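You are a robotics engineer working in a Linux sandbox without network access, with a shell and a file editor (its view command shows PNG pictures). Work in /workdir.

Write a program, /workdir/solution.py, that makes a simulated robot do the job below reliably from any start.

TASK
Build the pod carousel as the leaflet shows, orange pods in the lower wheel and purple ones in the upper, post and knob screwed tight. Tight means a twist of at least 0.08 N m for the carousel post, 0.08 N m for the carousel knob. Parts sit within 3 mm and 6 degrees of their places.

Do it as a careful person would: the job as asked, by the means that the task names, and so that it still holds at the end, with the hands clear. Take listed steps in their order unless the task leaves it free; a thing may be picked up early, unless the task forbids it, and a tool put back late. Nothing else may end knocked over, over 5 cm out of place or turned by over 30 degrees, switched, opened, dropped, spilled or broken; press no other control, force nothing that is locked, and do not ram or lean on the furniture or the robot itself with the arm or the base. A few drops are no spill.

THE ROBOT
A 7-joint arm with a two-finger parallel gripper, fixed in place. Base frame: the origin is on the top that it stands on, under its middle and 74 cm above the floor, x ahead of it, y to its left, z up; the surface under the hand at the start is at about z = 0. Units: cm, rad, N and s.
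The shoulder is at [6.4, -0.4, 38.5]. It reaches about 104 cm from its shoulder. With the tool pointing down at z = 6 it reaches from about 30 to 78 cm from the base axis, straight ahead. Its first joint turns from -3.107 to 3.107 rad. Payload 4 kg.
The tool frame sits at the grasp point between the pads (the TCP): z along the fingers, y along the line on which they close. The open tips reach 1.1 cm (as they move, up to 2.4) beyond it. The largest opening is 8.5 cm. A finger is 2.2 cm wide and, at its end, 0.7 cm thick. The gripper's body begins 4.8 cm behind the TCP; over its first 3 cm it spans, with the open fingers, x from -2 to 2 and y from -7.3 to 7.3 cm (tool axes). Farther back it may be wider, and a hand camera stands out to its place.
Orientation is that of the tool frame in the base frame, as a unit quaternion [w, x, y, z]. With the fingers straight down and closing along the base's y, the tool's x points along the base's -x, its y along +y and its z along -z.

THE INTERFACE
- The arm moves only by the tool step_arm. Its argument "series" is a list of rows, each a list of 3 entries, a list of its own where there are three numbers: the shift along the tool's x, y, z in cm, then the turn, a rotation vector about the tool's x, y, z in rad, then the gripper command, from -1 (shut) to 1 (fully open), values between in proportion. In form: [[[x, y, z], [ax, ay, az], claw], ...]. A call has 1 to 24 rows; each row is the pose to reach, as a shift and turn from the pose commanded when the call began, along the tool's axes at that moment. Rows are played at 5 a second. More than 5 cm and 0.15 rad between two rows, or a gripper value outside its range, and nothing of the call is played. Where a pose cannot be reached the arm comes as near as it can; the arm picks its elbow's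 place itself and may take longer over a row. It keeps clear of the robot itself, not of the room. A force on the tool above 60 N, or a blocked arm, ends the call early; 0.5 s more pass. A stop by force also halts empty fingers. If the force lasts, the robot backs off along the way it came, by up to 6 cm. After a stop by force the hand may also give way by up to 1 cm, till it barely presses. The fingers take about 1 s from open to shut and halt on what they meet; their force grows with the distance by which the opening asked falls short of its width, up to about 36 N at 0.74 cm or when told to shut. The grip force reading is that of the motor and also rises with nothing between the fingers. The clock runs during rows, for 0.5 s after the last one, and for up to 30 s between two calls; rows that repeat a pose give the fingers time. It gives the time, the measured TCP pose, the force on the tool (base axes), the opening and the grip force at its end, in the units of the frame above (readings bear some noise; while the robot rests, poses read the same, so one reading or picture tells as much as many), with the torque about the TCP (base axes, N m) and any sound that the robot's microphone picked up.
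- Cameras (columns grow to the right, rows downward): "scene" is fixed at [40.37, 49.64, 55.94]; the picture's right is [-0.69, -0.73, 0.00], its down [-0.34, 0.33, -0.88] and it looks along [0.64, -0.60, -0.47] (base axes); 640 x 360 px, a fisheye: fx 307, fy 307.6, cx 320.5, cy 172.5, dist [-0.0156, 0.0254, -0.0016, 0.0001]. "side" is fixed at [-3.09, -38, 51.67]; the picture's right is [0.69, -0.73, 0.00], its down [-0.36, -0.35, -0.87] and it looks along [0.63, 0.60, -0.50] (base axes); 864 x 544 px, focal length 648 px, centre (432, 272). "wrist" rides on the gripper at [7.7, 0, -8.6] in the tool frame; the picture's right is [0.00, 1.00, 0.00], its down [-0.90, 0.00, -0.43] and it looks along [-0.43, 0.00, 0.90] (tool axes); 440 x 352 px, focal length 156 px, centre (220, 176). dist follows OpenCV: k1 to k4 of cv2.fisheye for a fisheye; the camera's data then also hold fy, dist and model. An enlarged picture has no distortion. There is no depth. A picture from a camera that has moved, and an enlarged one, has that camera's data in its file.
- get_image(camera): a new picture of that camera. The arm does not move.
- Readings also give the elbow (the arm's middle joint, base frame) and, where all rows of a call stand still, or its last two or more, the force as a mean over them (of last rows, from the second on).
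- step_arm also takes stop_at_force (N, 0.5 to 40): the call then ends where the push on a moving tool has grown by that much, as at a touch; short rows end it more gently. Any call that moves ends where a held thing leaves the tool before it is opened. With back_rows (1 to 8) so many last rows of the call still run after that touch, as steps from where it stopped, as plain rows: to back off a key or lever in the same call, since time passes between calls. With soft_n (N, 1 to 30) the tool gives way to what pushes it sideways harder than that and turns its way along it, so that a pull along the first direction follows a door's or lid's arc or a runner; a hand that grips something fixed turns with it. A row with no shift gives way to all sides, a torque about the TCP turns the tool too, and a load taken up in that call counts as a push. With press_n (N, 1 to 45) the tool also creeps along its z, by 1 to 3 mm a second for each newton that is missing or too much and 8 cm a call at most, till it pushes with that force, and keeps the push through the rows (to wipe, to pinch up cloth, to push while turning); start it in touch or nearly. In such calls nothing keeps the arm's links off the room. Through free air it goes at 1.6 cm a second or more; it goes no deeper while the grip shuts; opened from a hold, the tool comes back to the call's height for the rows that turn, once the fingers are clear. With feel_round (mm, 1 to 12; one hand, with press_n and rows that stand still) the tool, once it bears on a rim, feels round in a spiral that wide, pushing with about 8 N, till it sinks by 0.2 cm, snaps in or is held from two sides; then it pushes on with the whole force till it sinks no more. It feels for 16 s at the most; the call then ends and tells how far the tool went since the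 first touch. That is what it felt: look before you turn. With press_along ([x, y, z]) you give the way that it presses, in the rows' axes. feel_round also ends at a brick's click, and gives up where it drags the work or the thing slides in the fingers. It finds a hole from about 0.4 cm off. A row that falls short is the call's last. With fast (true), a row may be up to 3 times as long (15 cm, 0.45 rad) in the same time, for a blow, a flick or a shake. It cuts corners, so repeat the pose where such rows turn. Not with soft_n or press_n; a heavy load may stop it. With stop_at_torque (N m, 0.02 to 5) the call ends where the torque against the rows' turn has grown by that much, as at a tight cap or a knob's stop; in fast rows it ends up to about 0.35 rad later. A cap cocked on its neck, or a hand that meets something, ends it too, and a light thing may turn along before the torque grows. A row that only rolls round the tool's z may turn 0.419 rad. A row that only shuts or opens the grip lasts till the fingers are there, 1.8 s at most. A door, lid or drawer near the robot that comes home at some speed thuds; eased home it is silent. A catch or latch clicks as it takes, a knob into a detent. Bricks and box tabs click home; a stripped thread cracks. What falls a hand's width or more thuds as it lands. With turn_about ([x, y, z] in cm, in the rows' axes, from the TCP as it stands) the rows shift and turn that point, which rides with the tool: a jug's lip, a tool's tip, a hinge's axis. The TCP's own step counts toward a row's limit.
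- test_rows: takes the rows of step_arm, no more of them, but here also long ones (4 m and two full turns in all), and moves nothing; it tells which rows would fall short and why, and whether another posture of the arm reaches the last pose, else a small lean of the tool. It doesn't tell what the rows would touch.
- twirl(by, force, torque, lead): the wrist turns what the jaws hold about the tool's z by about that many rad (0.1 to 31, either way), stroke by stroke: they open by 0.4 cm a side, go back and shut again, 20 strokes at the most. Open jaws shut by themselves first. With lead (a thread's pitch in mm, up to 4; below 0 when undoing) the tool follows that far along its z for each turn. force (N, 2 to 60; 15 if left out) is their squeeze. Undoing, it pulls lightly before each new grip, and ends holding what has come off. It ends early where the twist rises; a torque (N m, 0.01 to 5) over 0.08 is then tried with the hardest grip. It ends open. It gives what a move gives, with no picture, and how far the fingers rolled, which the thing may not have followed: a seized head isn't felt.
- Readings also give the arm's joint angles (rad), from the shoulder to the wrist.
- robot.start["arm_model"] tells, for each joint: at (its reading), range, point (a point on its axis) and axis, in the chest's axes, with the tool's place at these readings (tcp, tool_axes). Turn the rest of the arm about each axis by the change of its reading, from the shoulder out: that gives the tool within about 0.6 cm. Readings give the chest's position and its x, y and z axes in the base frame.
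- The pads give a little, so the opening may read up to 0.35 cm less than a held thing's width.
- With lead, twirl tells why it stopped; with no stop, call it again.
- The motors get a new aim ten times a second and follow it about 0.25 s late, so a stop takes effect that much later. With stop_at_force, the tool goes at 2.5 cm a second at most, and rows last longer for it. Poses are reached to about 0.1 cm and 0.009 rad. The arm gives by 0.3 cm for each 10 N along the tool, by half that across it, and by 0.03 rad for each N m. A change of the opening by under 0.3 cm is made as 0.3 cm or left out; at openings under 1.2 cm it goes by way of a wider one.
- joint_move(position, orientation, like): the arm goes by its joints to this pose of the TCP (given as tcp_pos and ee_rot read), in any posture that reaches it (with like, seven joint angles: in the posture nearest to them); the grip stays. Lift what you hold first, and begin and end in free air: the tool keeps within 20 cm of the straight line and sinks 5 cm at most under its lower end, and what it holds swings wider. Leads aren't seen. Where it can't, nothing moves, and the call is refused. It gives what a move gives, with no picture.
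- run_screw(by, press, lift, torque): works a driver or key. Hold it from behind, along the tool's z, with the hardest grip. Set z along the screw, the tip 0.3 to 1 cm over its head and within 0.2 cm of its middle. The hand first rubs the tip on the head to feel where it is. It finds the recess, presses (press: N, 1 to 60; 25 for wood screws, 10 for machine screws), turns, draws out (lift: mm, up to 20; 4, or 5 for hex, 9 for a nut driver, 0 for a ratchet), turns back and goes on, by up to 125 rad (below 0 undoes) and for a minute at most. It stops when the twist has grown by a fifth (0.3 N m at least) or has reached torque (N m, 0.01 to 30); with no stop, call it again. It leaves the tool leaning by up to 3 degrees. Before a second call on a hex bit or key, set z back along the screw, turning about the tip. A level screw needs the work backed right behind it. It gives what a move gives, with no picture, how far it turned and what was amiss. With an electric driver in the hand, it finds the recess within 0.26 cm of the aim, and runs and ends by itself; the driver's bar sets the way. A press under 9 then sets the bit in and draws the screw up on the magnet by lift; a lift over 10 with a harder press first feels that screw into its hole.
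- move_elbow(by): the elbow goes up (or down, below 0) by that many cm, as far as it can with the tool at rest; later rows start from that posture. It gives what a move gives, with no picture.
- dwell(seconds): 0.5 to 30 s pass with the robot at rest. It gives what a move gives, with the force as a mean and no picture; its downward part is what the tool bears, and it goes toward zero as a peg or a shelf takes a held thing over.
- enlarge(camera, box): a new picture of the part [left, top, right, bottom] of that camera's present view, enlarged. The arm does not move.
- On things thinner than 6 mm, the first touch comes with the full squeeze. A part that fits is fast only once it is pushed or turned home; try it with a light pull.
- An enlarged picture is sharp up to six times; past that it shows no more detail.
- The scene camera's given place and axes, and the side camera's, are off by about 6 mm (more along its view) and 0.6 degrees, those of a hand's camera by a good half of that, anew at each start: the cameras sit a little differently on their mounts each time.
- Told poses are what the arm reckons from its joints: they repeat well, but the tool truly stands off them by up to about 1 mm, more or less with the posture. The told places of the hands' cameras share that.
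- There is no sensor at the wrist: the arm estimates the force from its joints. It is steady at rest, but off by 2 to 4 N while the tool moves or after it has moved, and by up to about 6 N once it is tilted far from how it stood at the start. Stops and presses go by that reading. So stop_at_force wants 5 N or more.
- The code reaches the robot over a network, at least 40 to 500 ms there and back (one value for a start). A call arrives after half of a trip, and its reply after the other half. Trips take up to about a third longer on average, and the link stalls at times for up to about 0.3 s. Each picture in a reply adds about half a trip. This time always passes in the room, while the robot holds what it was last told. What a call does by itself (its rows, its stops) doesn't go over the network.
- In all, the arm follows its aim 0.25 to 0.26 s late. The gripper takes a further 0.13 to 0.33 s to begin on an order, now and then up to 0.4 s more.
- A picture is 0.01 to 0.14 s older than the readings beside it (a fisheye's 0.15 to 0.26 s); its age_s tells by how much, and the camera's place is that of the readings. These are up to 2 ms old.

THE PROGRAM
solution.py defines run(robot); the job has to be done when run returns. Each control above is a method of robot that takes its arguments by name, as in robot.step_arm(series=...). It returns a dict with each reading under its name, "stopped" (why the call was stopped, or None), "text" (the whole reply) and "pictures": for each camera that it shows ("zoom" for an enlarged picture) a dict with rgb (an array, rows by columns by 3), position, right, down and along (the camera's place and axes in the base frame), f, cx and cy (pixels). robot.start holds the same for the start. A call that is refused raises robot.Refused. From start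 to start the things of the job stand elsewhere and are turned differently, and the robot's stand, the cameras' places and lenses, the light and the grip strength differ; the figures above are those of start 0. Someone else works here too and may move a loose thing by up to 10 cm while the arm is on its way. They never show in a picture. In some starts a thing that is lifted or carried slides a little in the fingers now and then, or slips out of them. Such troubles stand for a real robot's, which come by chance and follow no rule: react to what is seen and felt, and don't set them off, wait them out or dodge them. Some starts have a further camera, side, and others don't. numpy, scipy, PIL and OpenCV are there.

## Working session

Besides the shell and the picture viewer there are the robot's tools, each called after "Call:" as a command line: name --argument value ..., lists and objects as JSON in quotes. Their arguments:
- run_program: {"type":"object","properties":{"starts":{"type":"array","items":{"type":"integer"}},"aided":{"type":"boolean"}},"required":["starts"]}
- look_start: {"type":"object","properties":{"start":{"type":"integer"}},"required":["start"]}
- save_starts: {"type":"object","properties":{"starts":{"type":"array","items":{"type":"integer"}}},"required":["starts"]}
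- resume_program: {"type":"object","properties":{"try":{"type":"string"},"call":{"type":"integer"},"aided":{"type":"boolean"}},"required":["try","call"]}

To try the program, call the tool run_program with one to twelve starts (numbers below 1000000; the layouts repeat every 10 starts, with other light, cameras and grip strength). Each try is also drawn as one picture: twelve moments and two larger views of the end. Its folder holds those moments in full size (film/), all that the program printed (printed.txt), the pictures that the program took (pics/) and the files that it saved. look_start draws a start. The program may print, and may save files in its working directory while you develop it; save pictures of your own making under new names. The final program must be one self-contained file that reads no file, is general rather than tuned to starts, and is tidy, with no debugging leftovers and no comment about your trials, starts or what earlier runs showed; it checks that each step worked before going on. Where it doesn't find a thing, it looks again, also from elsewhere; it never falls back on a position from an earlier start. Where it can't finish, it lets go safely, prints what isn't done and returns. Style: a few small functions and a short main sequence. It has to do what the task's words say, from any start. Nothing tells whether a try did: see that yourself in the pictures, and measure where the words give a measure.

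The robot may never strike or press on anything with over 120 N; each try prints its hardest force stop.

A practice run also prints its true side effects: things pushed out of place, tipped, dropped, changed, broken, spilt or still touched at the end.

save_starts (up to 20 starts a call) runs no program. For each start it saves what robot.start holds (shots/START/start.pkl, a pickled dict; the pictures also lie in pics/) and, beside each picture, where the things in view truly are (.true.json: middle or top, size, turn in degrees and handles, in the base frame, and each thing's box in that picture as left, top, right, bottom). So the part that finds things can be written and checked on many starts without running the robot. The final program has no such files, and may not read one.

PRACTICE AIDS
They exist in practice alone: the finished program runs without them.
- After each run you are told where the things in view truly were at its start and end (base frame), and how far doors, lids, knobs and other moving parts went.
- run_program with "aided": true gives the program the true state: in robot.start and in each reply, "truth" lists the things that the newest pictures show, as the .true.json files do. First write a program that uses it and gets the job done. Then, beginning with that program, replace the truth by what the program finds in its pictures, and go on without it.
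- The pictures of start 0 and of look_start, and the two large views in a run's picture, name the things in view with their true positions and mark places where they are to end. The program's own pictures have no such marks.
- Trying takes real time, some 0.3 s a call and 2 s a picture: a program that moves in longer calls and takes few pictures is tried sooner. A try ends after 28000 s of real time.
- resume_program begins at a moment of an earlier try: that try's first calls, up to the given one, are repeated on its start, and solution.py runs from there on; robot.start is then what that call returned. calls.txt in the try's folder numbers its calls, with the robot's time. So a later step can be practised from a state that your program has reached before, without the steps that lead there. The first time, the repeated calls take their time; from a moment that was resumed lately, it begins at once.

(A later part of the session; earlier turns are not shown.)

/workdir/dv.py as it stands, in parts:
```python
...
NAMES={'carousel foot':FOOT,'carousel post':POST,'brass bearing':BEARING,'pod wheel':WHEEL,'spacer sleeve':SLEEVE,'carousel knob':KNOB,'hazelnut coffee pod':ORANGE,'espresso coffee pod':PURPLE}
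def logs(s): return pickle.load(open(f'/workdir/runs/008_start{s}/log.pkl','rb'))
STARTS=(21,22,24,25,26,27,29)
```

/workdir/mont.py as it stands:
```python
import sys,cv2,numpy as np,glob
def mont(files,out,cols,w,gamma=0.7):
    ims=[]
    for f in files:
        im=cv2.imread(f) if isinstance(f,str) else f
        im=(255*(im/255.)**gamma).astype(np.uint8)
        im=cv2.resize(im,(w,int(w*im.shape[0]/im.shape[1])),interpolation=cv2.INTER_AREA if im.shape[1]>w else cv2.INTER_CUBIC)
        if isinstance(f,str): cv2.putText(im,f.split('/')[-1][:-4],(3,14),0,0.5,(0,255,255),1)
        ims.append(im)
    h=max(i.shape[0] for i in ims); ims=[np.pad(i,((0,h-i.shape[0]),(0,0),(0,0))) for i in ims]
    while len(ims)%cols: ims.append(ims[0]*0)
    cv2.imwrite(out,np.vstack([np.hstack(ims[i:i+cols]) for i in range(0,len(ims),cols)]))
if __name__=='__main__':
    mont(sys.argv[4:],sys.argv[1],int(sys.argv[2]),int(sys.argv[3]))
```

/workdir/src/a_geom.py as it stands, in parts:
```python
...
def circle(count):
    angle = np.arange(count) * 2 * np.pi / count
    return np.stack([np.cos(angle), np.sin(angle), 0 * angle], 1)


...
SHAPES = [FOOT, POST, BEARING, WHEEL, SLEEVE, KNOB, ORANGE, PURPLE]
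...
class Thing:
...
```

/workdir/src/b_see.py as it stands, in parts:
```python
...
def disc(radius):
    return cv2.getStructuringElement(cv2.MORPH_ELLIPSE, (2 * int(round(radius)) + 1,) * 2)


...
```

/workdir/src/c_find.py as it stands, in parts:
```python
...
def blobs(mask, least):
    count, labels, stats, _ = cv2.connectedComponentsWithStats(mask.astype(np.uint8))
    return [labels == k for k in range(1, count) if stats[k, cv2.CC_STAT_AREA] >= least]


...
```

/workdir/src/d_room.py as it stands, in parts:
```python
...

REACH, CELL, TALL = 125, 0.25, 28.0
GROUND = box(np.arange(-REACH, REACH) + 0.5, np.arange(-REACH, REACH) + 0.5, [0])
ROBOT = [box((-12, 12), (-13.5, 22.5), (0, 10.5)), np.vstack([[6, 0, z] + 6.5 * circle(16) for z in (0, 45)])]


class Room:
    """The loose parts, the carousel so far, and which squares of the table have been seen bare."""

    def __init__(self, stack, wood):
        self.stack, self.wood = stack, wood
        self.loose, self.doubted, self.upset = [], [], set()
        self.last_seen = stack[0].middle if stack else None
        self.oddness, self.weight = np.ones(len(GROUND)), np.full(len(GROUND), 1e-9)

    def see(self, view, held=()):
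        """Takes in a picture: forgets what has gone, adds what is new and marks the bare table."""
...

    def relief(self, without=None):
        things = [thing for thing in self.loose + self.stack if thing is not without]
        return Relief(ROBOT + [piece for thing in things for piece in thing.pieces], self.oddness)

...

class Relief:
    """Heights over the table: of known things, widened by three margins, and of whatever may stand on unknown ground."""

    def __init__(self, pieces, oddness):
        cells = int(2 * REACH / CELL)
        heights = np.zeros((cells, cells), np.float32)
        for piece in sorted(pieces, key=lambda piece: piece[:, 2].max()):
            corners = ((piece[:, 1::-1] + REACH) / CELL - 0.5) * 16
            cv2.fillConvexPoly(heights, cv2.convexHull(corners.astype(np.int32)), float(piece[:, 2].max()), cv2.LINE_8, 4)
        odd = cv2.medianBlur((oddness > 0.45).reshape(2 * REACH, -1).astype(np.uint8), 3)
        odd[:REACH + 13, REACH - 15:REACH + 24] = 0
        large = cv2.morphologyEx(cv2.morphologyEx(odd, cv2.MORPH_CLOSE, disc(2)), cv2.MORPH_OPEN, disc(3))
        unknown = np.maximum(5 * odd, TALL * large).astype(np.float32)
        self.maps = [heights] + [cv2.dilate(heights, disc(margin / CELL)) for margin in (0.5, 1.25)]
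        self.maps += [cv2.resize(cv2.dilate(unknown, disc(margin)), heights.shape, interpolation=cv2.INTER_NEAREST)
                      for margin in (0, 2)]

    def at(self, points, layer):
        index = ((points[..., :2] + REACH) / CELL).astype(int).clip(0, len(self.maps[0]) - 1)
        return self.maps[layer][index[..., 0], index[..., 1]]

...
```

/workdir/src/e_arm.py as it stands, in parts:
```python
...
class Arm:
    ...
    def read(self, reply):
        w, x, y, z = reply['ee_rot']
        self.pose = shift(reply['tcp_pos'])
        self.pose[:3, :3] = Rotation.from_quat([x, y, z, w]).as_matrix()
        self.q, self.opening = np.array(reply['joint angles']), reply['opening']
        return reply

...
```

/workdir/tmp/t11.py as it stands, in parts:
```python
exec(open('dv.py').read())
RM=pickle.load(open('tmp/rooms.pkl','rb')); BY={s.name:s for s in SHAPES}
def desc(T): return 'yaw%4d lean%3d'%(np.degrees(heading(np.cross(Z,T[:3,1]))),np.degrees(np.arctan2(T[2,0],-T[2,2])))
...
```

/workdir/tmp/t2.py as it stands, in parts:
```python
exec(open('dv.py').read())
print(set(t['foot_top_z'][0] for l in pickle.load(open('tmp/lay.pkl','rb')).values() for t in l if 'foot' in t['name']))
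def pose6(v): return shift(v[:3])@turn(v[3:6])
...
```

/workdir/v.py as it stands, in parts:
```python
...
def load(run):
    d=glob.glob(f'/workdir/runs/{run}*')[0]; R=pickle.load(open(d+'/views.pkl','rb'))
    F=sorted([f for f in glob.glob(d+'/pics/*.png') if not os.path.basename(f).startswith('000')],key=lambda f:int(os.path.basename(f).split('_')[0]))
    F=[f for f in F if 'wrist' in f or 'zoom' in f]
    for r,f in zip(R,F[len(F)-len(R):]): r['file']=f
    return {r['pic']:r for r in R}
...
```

View /workdir/tmp/a.png

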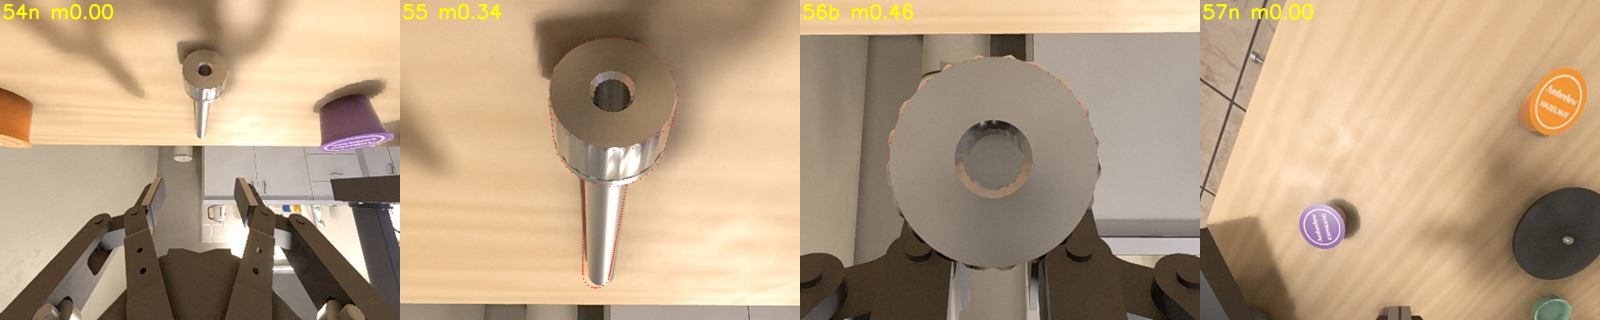

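```bash
cd /workdir && cat > tmp/t12.py <<'EOF'
exec(open('dv.py').read())
RM=pickle.load(open('tmp/rooms.pkl','rb')); L=pickle.load(open('tmp/lay.pkl','rb')); ims=[]
print(type(L), list(L.keys())[:12] if isinstance(L,dict) else len(L))
for s in RM:
    o=RM[s][1].reshape(250,250); im=cv2.cvtColor((255*(1-o.clip(0,1))).astype(np.uint8),cv2.COLOR_GRAY2BGR)
    im=cv2.resize(im,None,fx=3,fy=3,interpolation=cv2.INTER_NEAREST)
    P=lambda p:(int((p[1]+125)*3),int((p[0]+125)*3))
    cv2.circle(im,P((0,0)),150,(0,0,255),1); cv2.circle(im,P((0,0)),4,(0,0,255),-1)
    for n,p,m in RM[s][0]: cv2.circle(im,P(p[:2,3]),5,(0,200,0),-1)
    im=im[270:,150:].copy(); cv2.putText(im,str(s),(5,30),0,1,(0,255,255),2); ims.append(im)
mont(ims,'tmp/a.png',4,400,1)
seen={}
for s in STARTS:
    for e in logs(s):
        for t in e['truth']:
            if t['name'] not in NAMES: seen.setdefault(t['name'],[]).append((s,t['centre'],t['size']))
for n,v in seen.items(): print(n,v[0][2],sorted({(s,int(norm(c[:2]))) for s,c,_ in v}))
EOF
python tmp/t12.py
```

```text
<class 'dict'> [0, 1, 2, 3, 4, 5, 6, 7, 8, 9]
carousel leaflet [42.0, 19.3, 26.5] [(21, 73), (22, 76), (24, 66), (25, 74), (26, 74), (27, 73), (29, 67)]
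thumb nut [2.4, 2.4, 1.4] [(21, 27), (22, 16), (25, 21), (26, 21), (29, 82)]
nylon bush [2.4, 2.4, 0.9] [(22, 28), (24, 86), (25, 33), (27, 33)]
```

View /workdir/tmp/a.png

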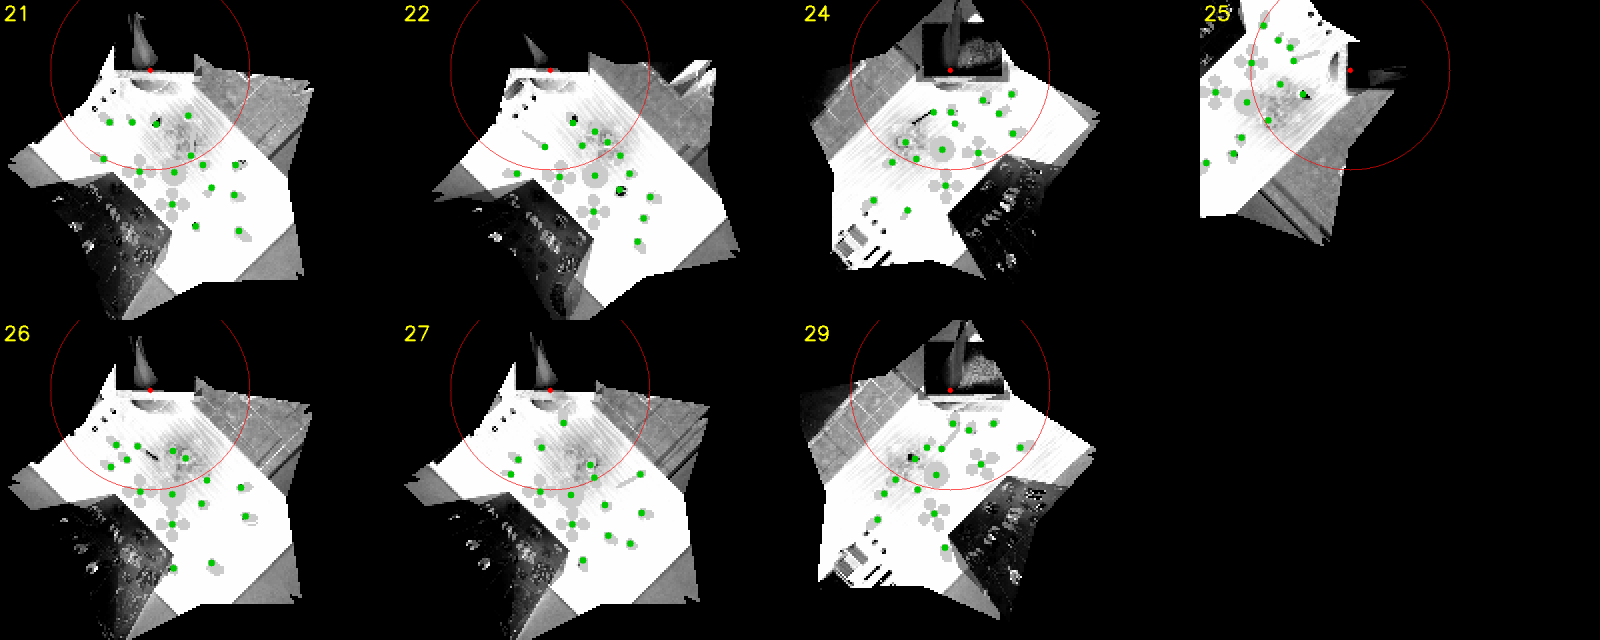

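```bash
cd /workdir && python - <<'EOF'
p='/workdir/src/d_room.py'; s=open(p).read()
s=s.replace("REACH, CELL, TALL = 125, 0.25, 28.0\n","REACH, CELL = 125, 0.25\n")
s=s.replace("""ROBOT = [box""","""TALL = np.where(norm(GROUND, axis=1) < 52, 28, 70)
ROBOT = [box""")
a=s.index("    def relief(self, without=None):"); b=s.index("class Relief:")
s=s[:a]+'''    def find_floor(self):
        """Marks what lies beyond the table's front edge: the longest straight edge that passes near the robot."""
        bare = GROUND[(self.clearings() > 2) & (norm(GROUND, axis=1) > 25)]
        out = bare @ circle(180).T
        edges = np.percentile(out, 99.5, axis=0)
        k = np.argmax((out > edges - 2).sum(0) * (edges < 35))
        front, along = circle(180)[k], np.cross(Z, circle(180)[k])
        ends = np.percentile(bare @ along, [1, 99])
        self.floor = (GROUND @ front > edges[k]) & (GROUND @ along > ends[0]) & (GROUND @ along < ends[1])

    def relief(self, without=None):
        things = [thing for thing in self.loose + self.stack if thing is not without]
        return Relief(ROBOT + [piece for thing in things for piece in thing.pieces], (self.oddness > 0.45) & ~self.floor)

    def clearings(self):
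        """For each square of the table, the distance to anything but bare table."""
        free = (self.oddness < 0.33) & (self.relief().at(GROUND, 1) == 0) & ~self.floor
        free = cv2.medianBlur(free.reshape(2 * REACH, -1).astype(np.uint8), 3)
        return cv2.distanceTransform(free, cv2.DIST_L2, 5).ravel()


'''+s[b:]
s=s.replace("""np.full(len(GROUND), 1e-9)
""","""np.full(len(GROUND), 1e-9)
        self.floor = np.zeros(len(GROUND), bool)
""")
s=s.replace("def __init__(self, pieces, oddness):","def __init__(self, pieces, odd):")
s=s.replace("cv2.medianBlur((oddness > 0.45).reshape(2 * REACH, -1).astype(np.uint8), 3)","cv2.medianBlur(odd.reshape(2 * REACH, -1).astype(np.uint8), 3)")
s=s.replace("TALL * large)","TALL.reshape(odd.shape) * large)")
open(p,'w').write(s)
EOF
cat > tmp/t12.py <<'EOF'
exec(open('dv.py').read())
RM=pickle.load(open('tmp/rooms.pkl','rb')); ims=[]; BY={s.name:s for s in SHAPES}
for s in RM:
    th=[Thing(BY[n],p,m) for n,p,m in RM[s][0]]; r=Room(th[:1],None); r.loose=th[1:]; r.oddness=RM[s][1]; r.find_floor()
    rel=r.relief(); h=np.maximum(rel.at(GROUND,0),rel.at(GROUND,3)).reshape(250,250)
    im=cv2.applyColorMap((np.sqrt(h/70)*255).astype(np.uint8),cv2.COLORMAP_JET); im[r.floor.reshape(250,250)]//=2
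    im=cv2.resize(im,None,fx=3,fy=3,interpolation=cv2.INTER_NEAREST)
    cv2.putText(im,str(s),(5,30),0,1,(0,255,255),2); ims.append(im)
mont(ims,'tmp/a.png',4,400,1)
EOF
python tmp/t12.py
```

```text
(no output)
```

View /workdir/tmp/a.png

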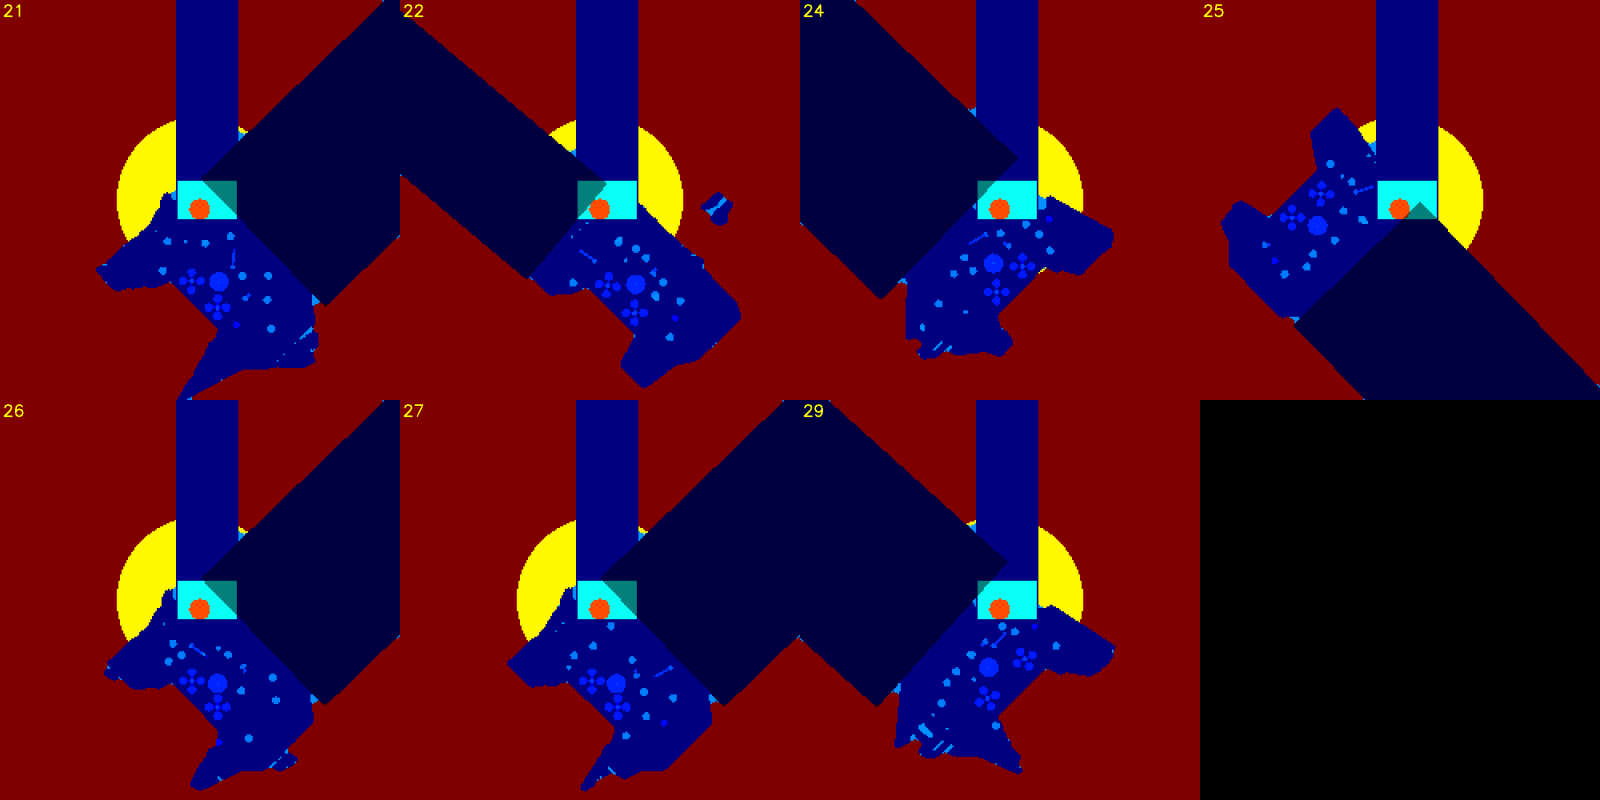

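```bash
cd /workdir && python - <<'EOF'
p='/workdir/src/d_room.py'; s=open(p).read()
a=s.index("    def find_floor(self):"); b=s.index("class Relief:")
s=s[:a]+'''    def find_edges(self):
        """Outlines the table, and the floor before it: beyond the edge near the robot, where no wall can stand."""
        wood = cv2.morphologyEx(as_map((self.oddness < 0.22) & (norm(GROUND, axis=1) > 22)), cv2.MORPH_OPEN, disc(2))
        bare = GROUND[np.any([blob.ravel() for blob in blobs(wood, 150)], 0)]
        ways = circle(180)
        beyond = GROUND @ ways.T.astype(np.float32) - np.percentile(bare @ ways.T, 99.8, axis=0)
        floorlike = (self.oddness > 0.25) & (self.oddness < 0.85) & (norm(GROUND, axis=1) < 70)
        front = np.argmax((abs(beyond[floorlike] - 2) < 2).sum(0) * (beyond[norm(GROUND, axis=1).argmin()] > -35))
        self.table = beyond.max(1) < 1
        self.floor = (beyond[:, front] > -1) & (beyond[:, [front - 45, front - 135]].max(1) < 0)

    def relief(self, without=None):
        pieces = [piece for thing in self.loose + self.stack if thing is not without for piece in thing.pieces]
        return Relief(ROBOT + pieces, ((self.oddness > 0.45) | ~self.table) & ~self.floor)

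    def clearings(self):
        """For each square of the table, the distance to anything but bare table."""
        free = (self.oddness < 0.33) & (self.relief().at(GROUND, 1) == 0) & self.table & ~self.floor
        return cv2.distanceTransform(cv2.medianBlur(as_map(free), 3), cv2.DIST_L2, 5).ravel()


'''+s[b:]
s=s.replace("self.floor = np.zeros(len(GROUND), bool)","self.table = self.floor = np.zeros(len(GROUND), bool)")
s=s.replace("cv2.medianBlur(odd.reshape(2 * REACH, -1).astype(np.uint8), 3)","cv2.medianBlur(as_map(odd), 3)")
s=s.replace("odd[:REACH + 13, REACH - 15:REACH + 24] = 0","odd[REACH - 14:REACH + 14, REACH - 15:REACH + 24] = 0")
s=s.replace("TALL.reshape(odd.shape)","as_map(TALL)")
s=s.replace('''

class Room:''','''

def as_map(values):
    return values.reshape(2 * REACH, -1).astype(np.uint8)


class Room:''')
open(p,'w').write(s)
EOF
sed -i 's/find_floor/find_edges/' tmp/t12.py; time python tmp/t12.py
```

```text
real	0m0.826s
user	0m1.261s
sys	0m0.259s
```

View /workdir/tmp/a.png

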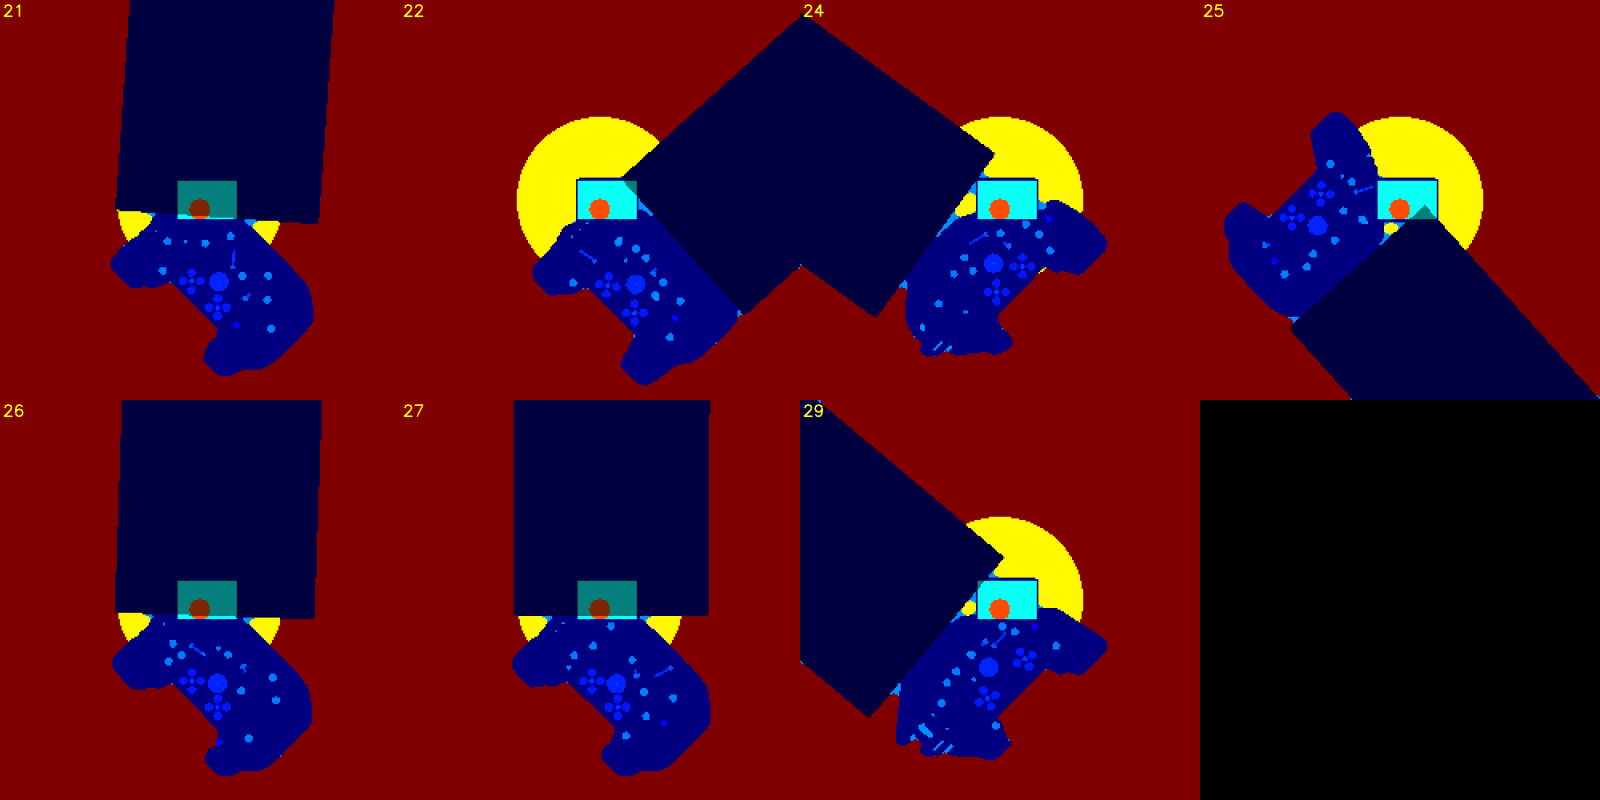

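```bash
cd /workdir && python - <<'EOF'
p='/workdir/src/d_room.py'; s=open(p).read()
a=s.index("        wood = cv2.morphologyEx(as_map("); b=s.index("    def relief(self")
s=s[:a]+'''        distance = norm(GROUND, axis=1)
        wood = cv2.morphologyEx(as_map((self.oddness < 0.22) & (distance > 22)), cv2.MORPH_OPEN, disc(2))
        bare, tiled = np.any(blobs(wood, 150), 0).ravel(), (self.oddness > 0.25) & (self.oddness < 0.85)
        beyond = (GROUND @ circle(180).T).astype(np.float32)
        beyond -= beyond[bare].max(0)
        length = np.minimum((beyond[bare] > -4).sum(0), (abs(beyond[tiled] - 2) < 2).sum(0))
        front = np.argmax(length * (beyond[distance.argmin()] > -35))
        self.table = beyond.max(1) < 1
        self.floor = (beyond[:, front] > -1) & (beyond[:, [front - 45, front - 135]].max(1) < 0)

'''+s[b:]
open(p,'w').write(s)
EOF
python tmp/t12.py
```

```text
(no output)
```

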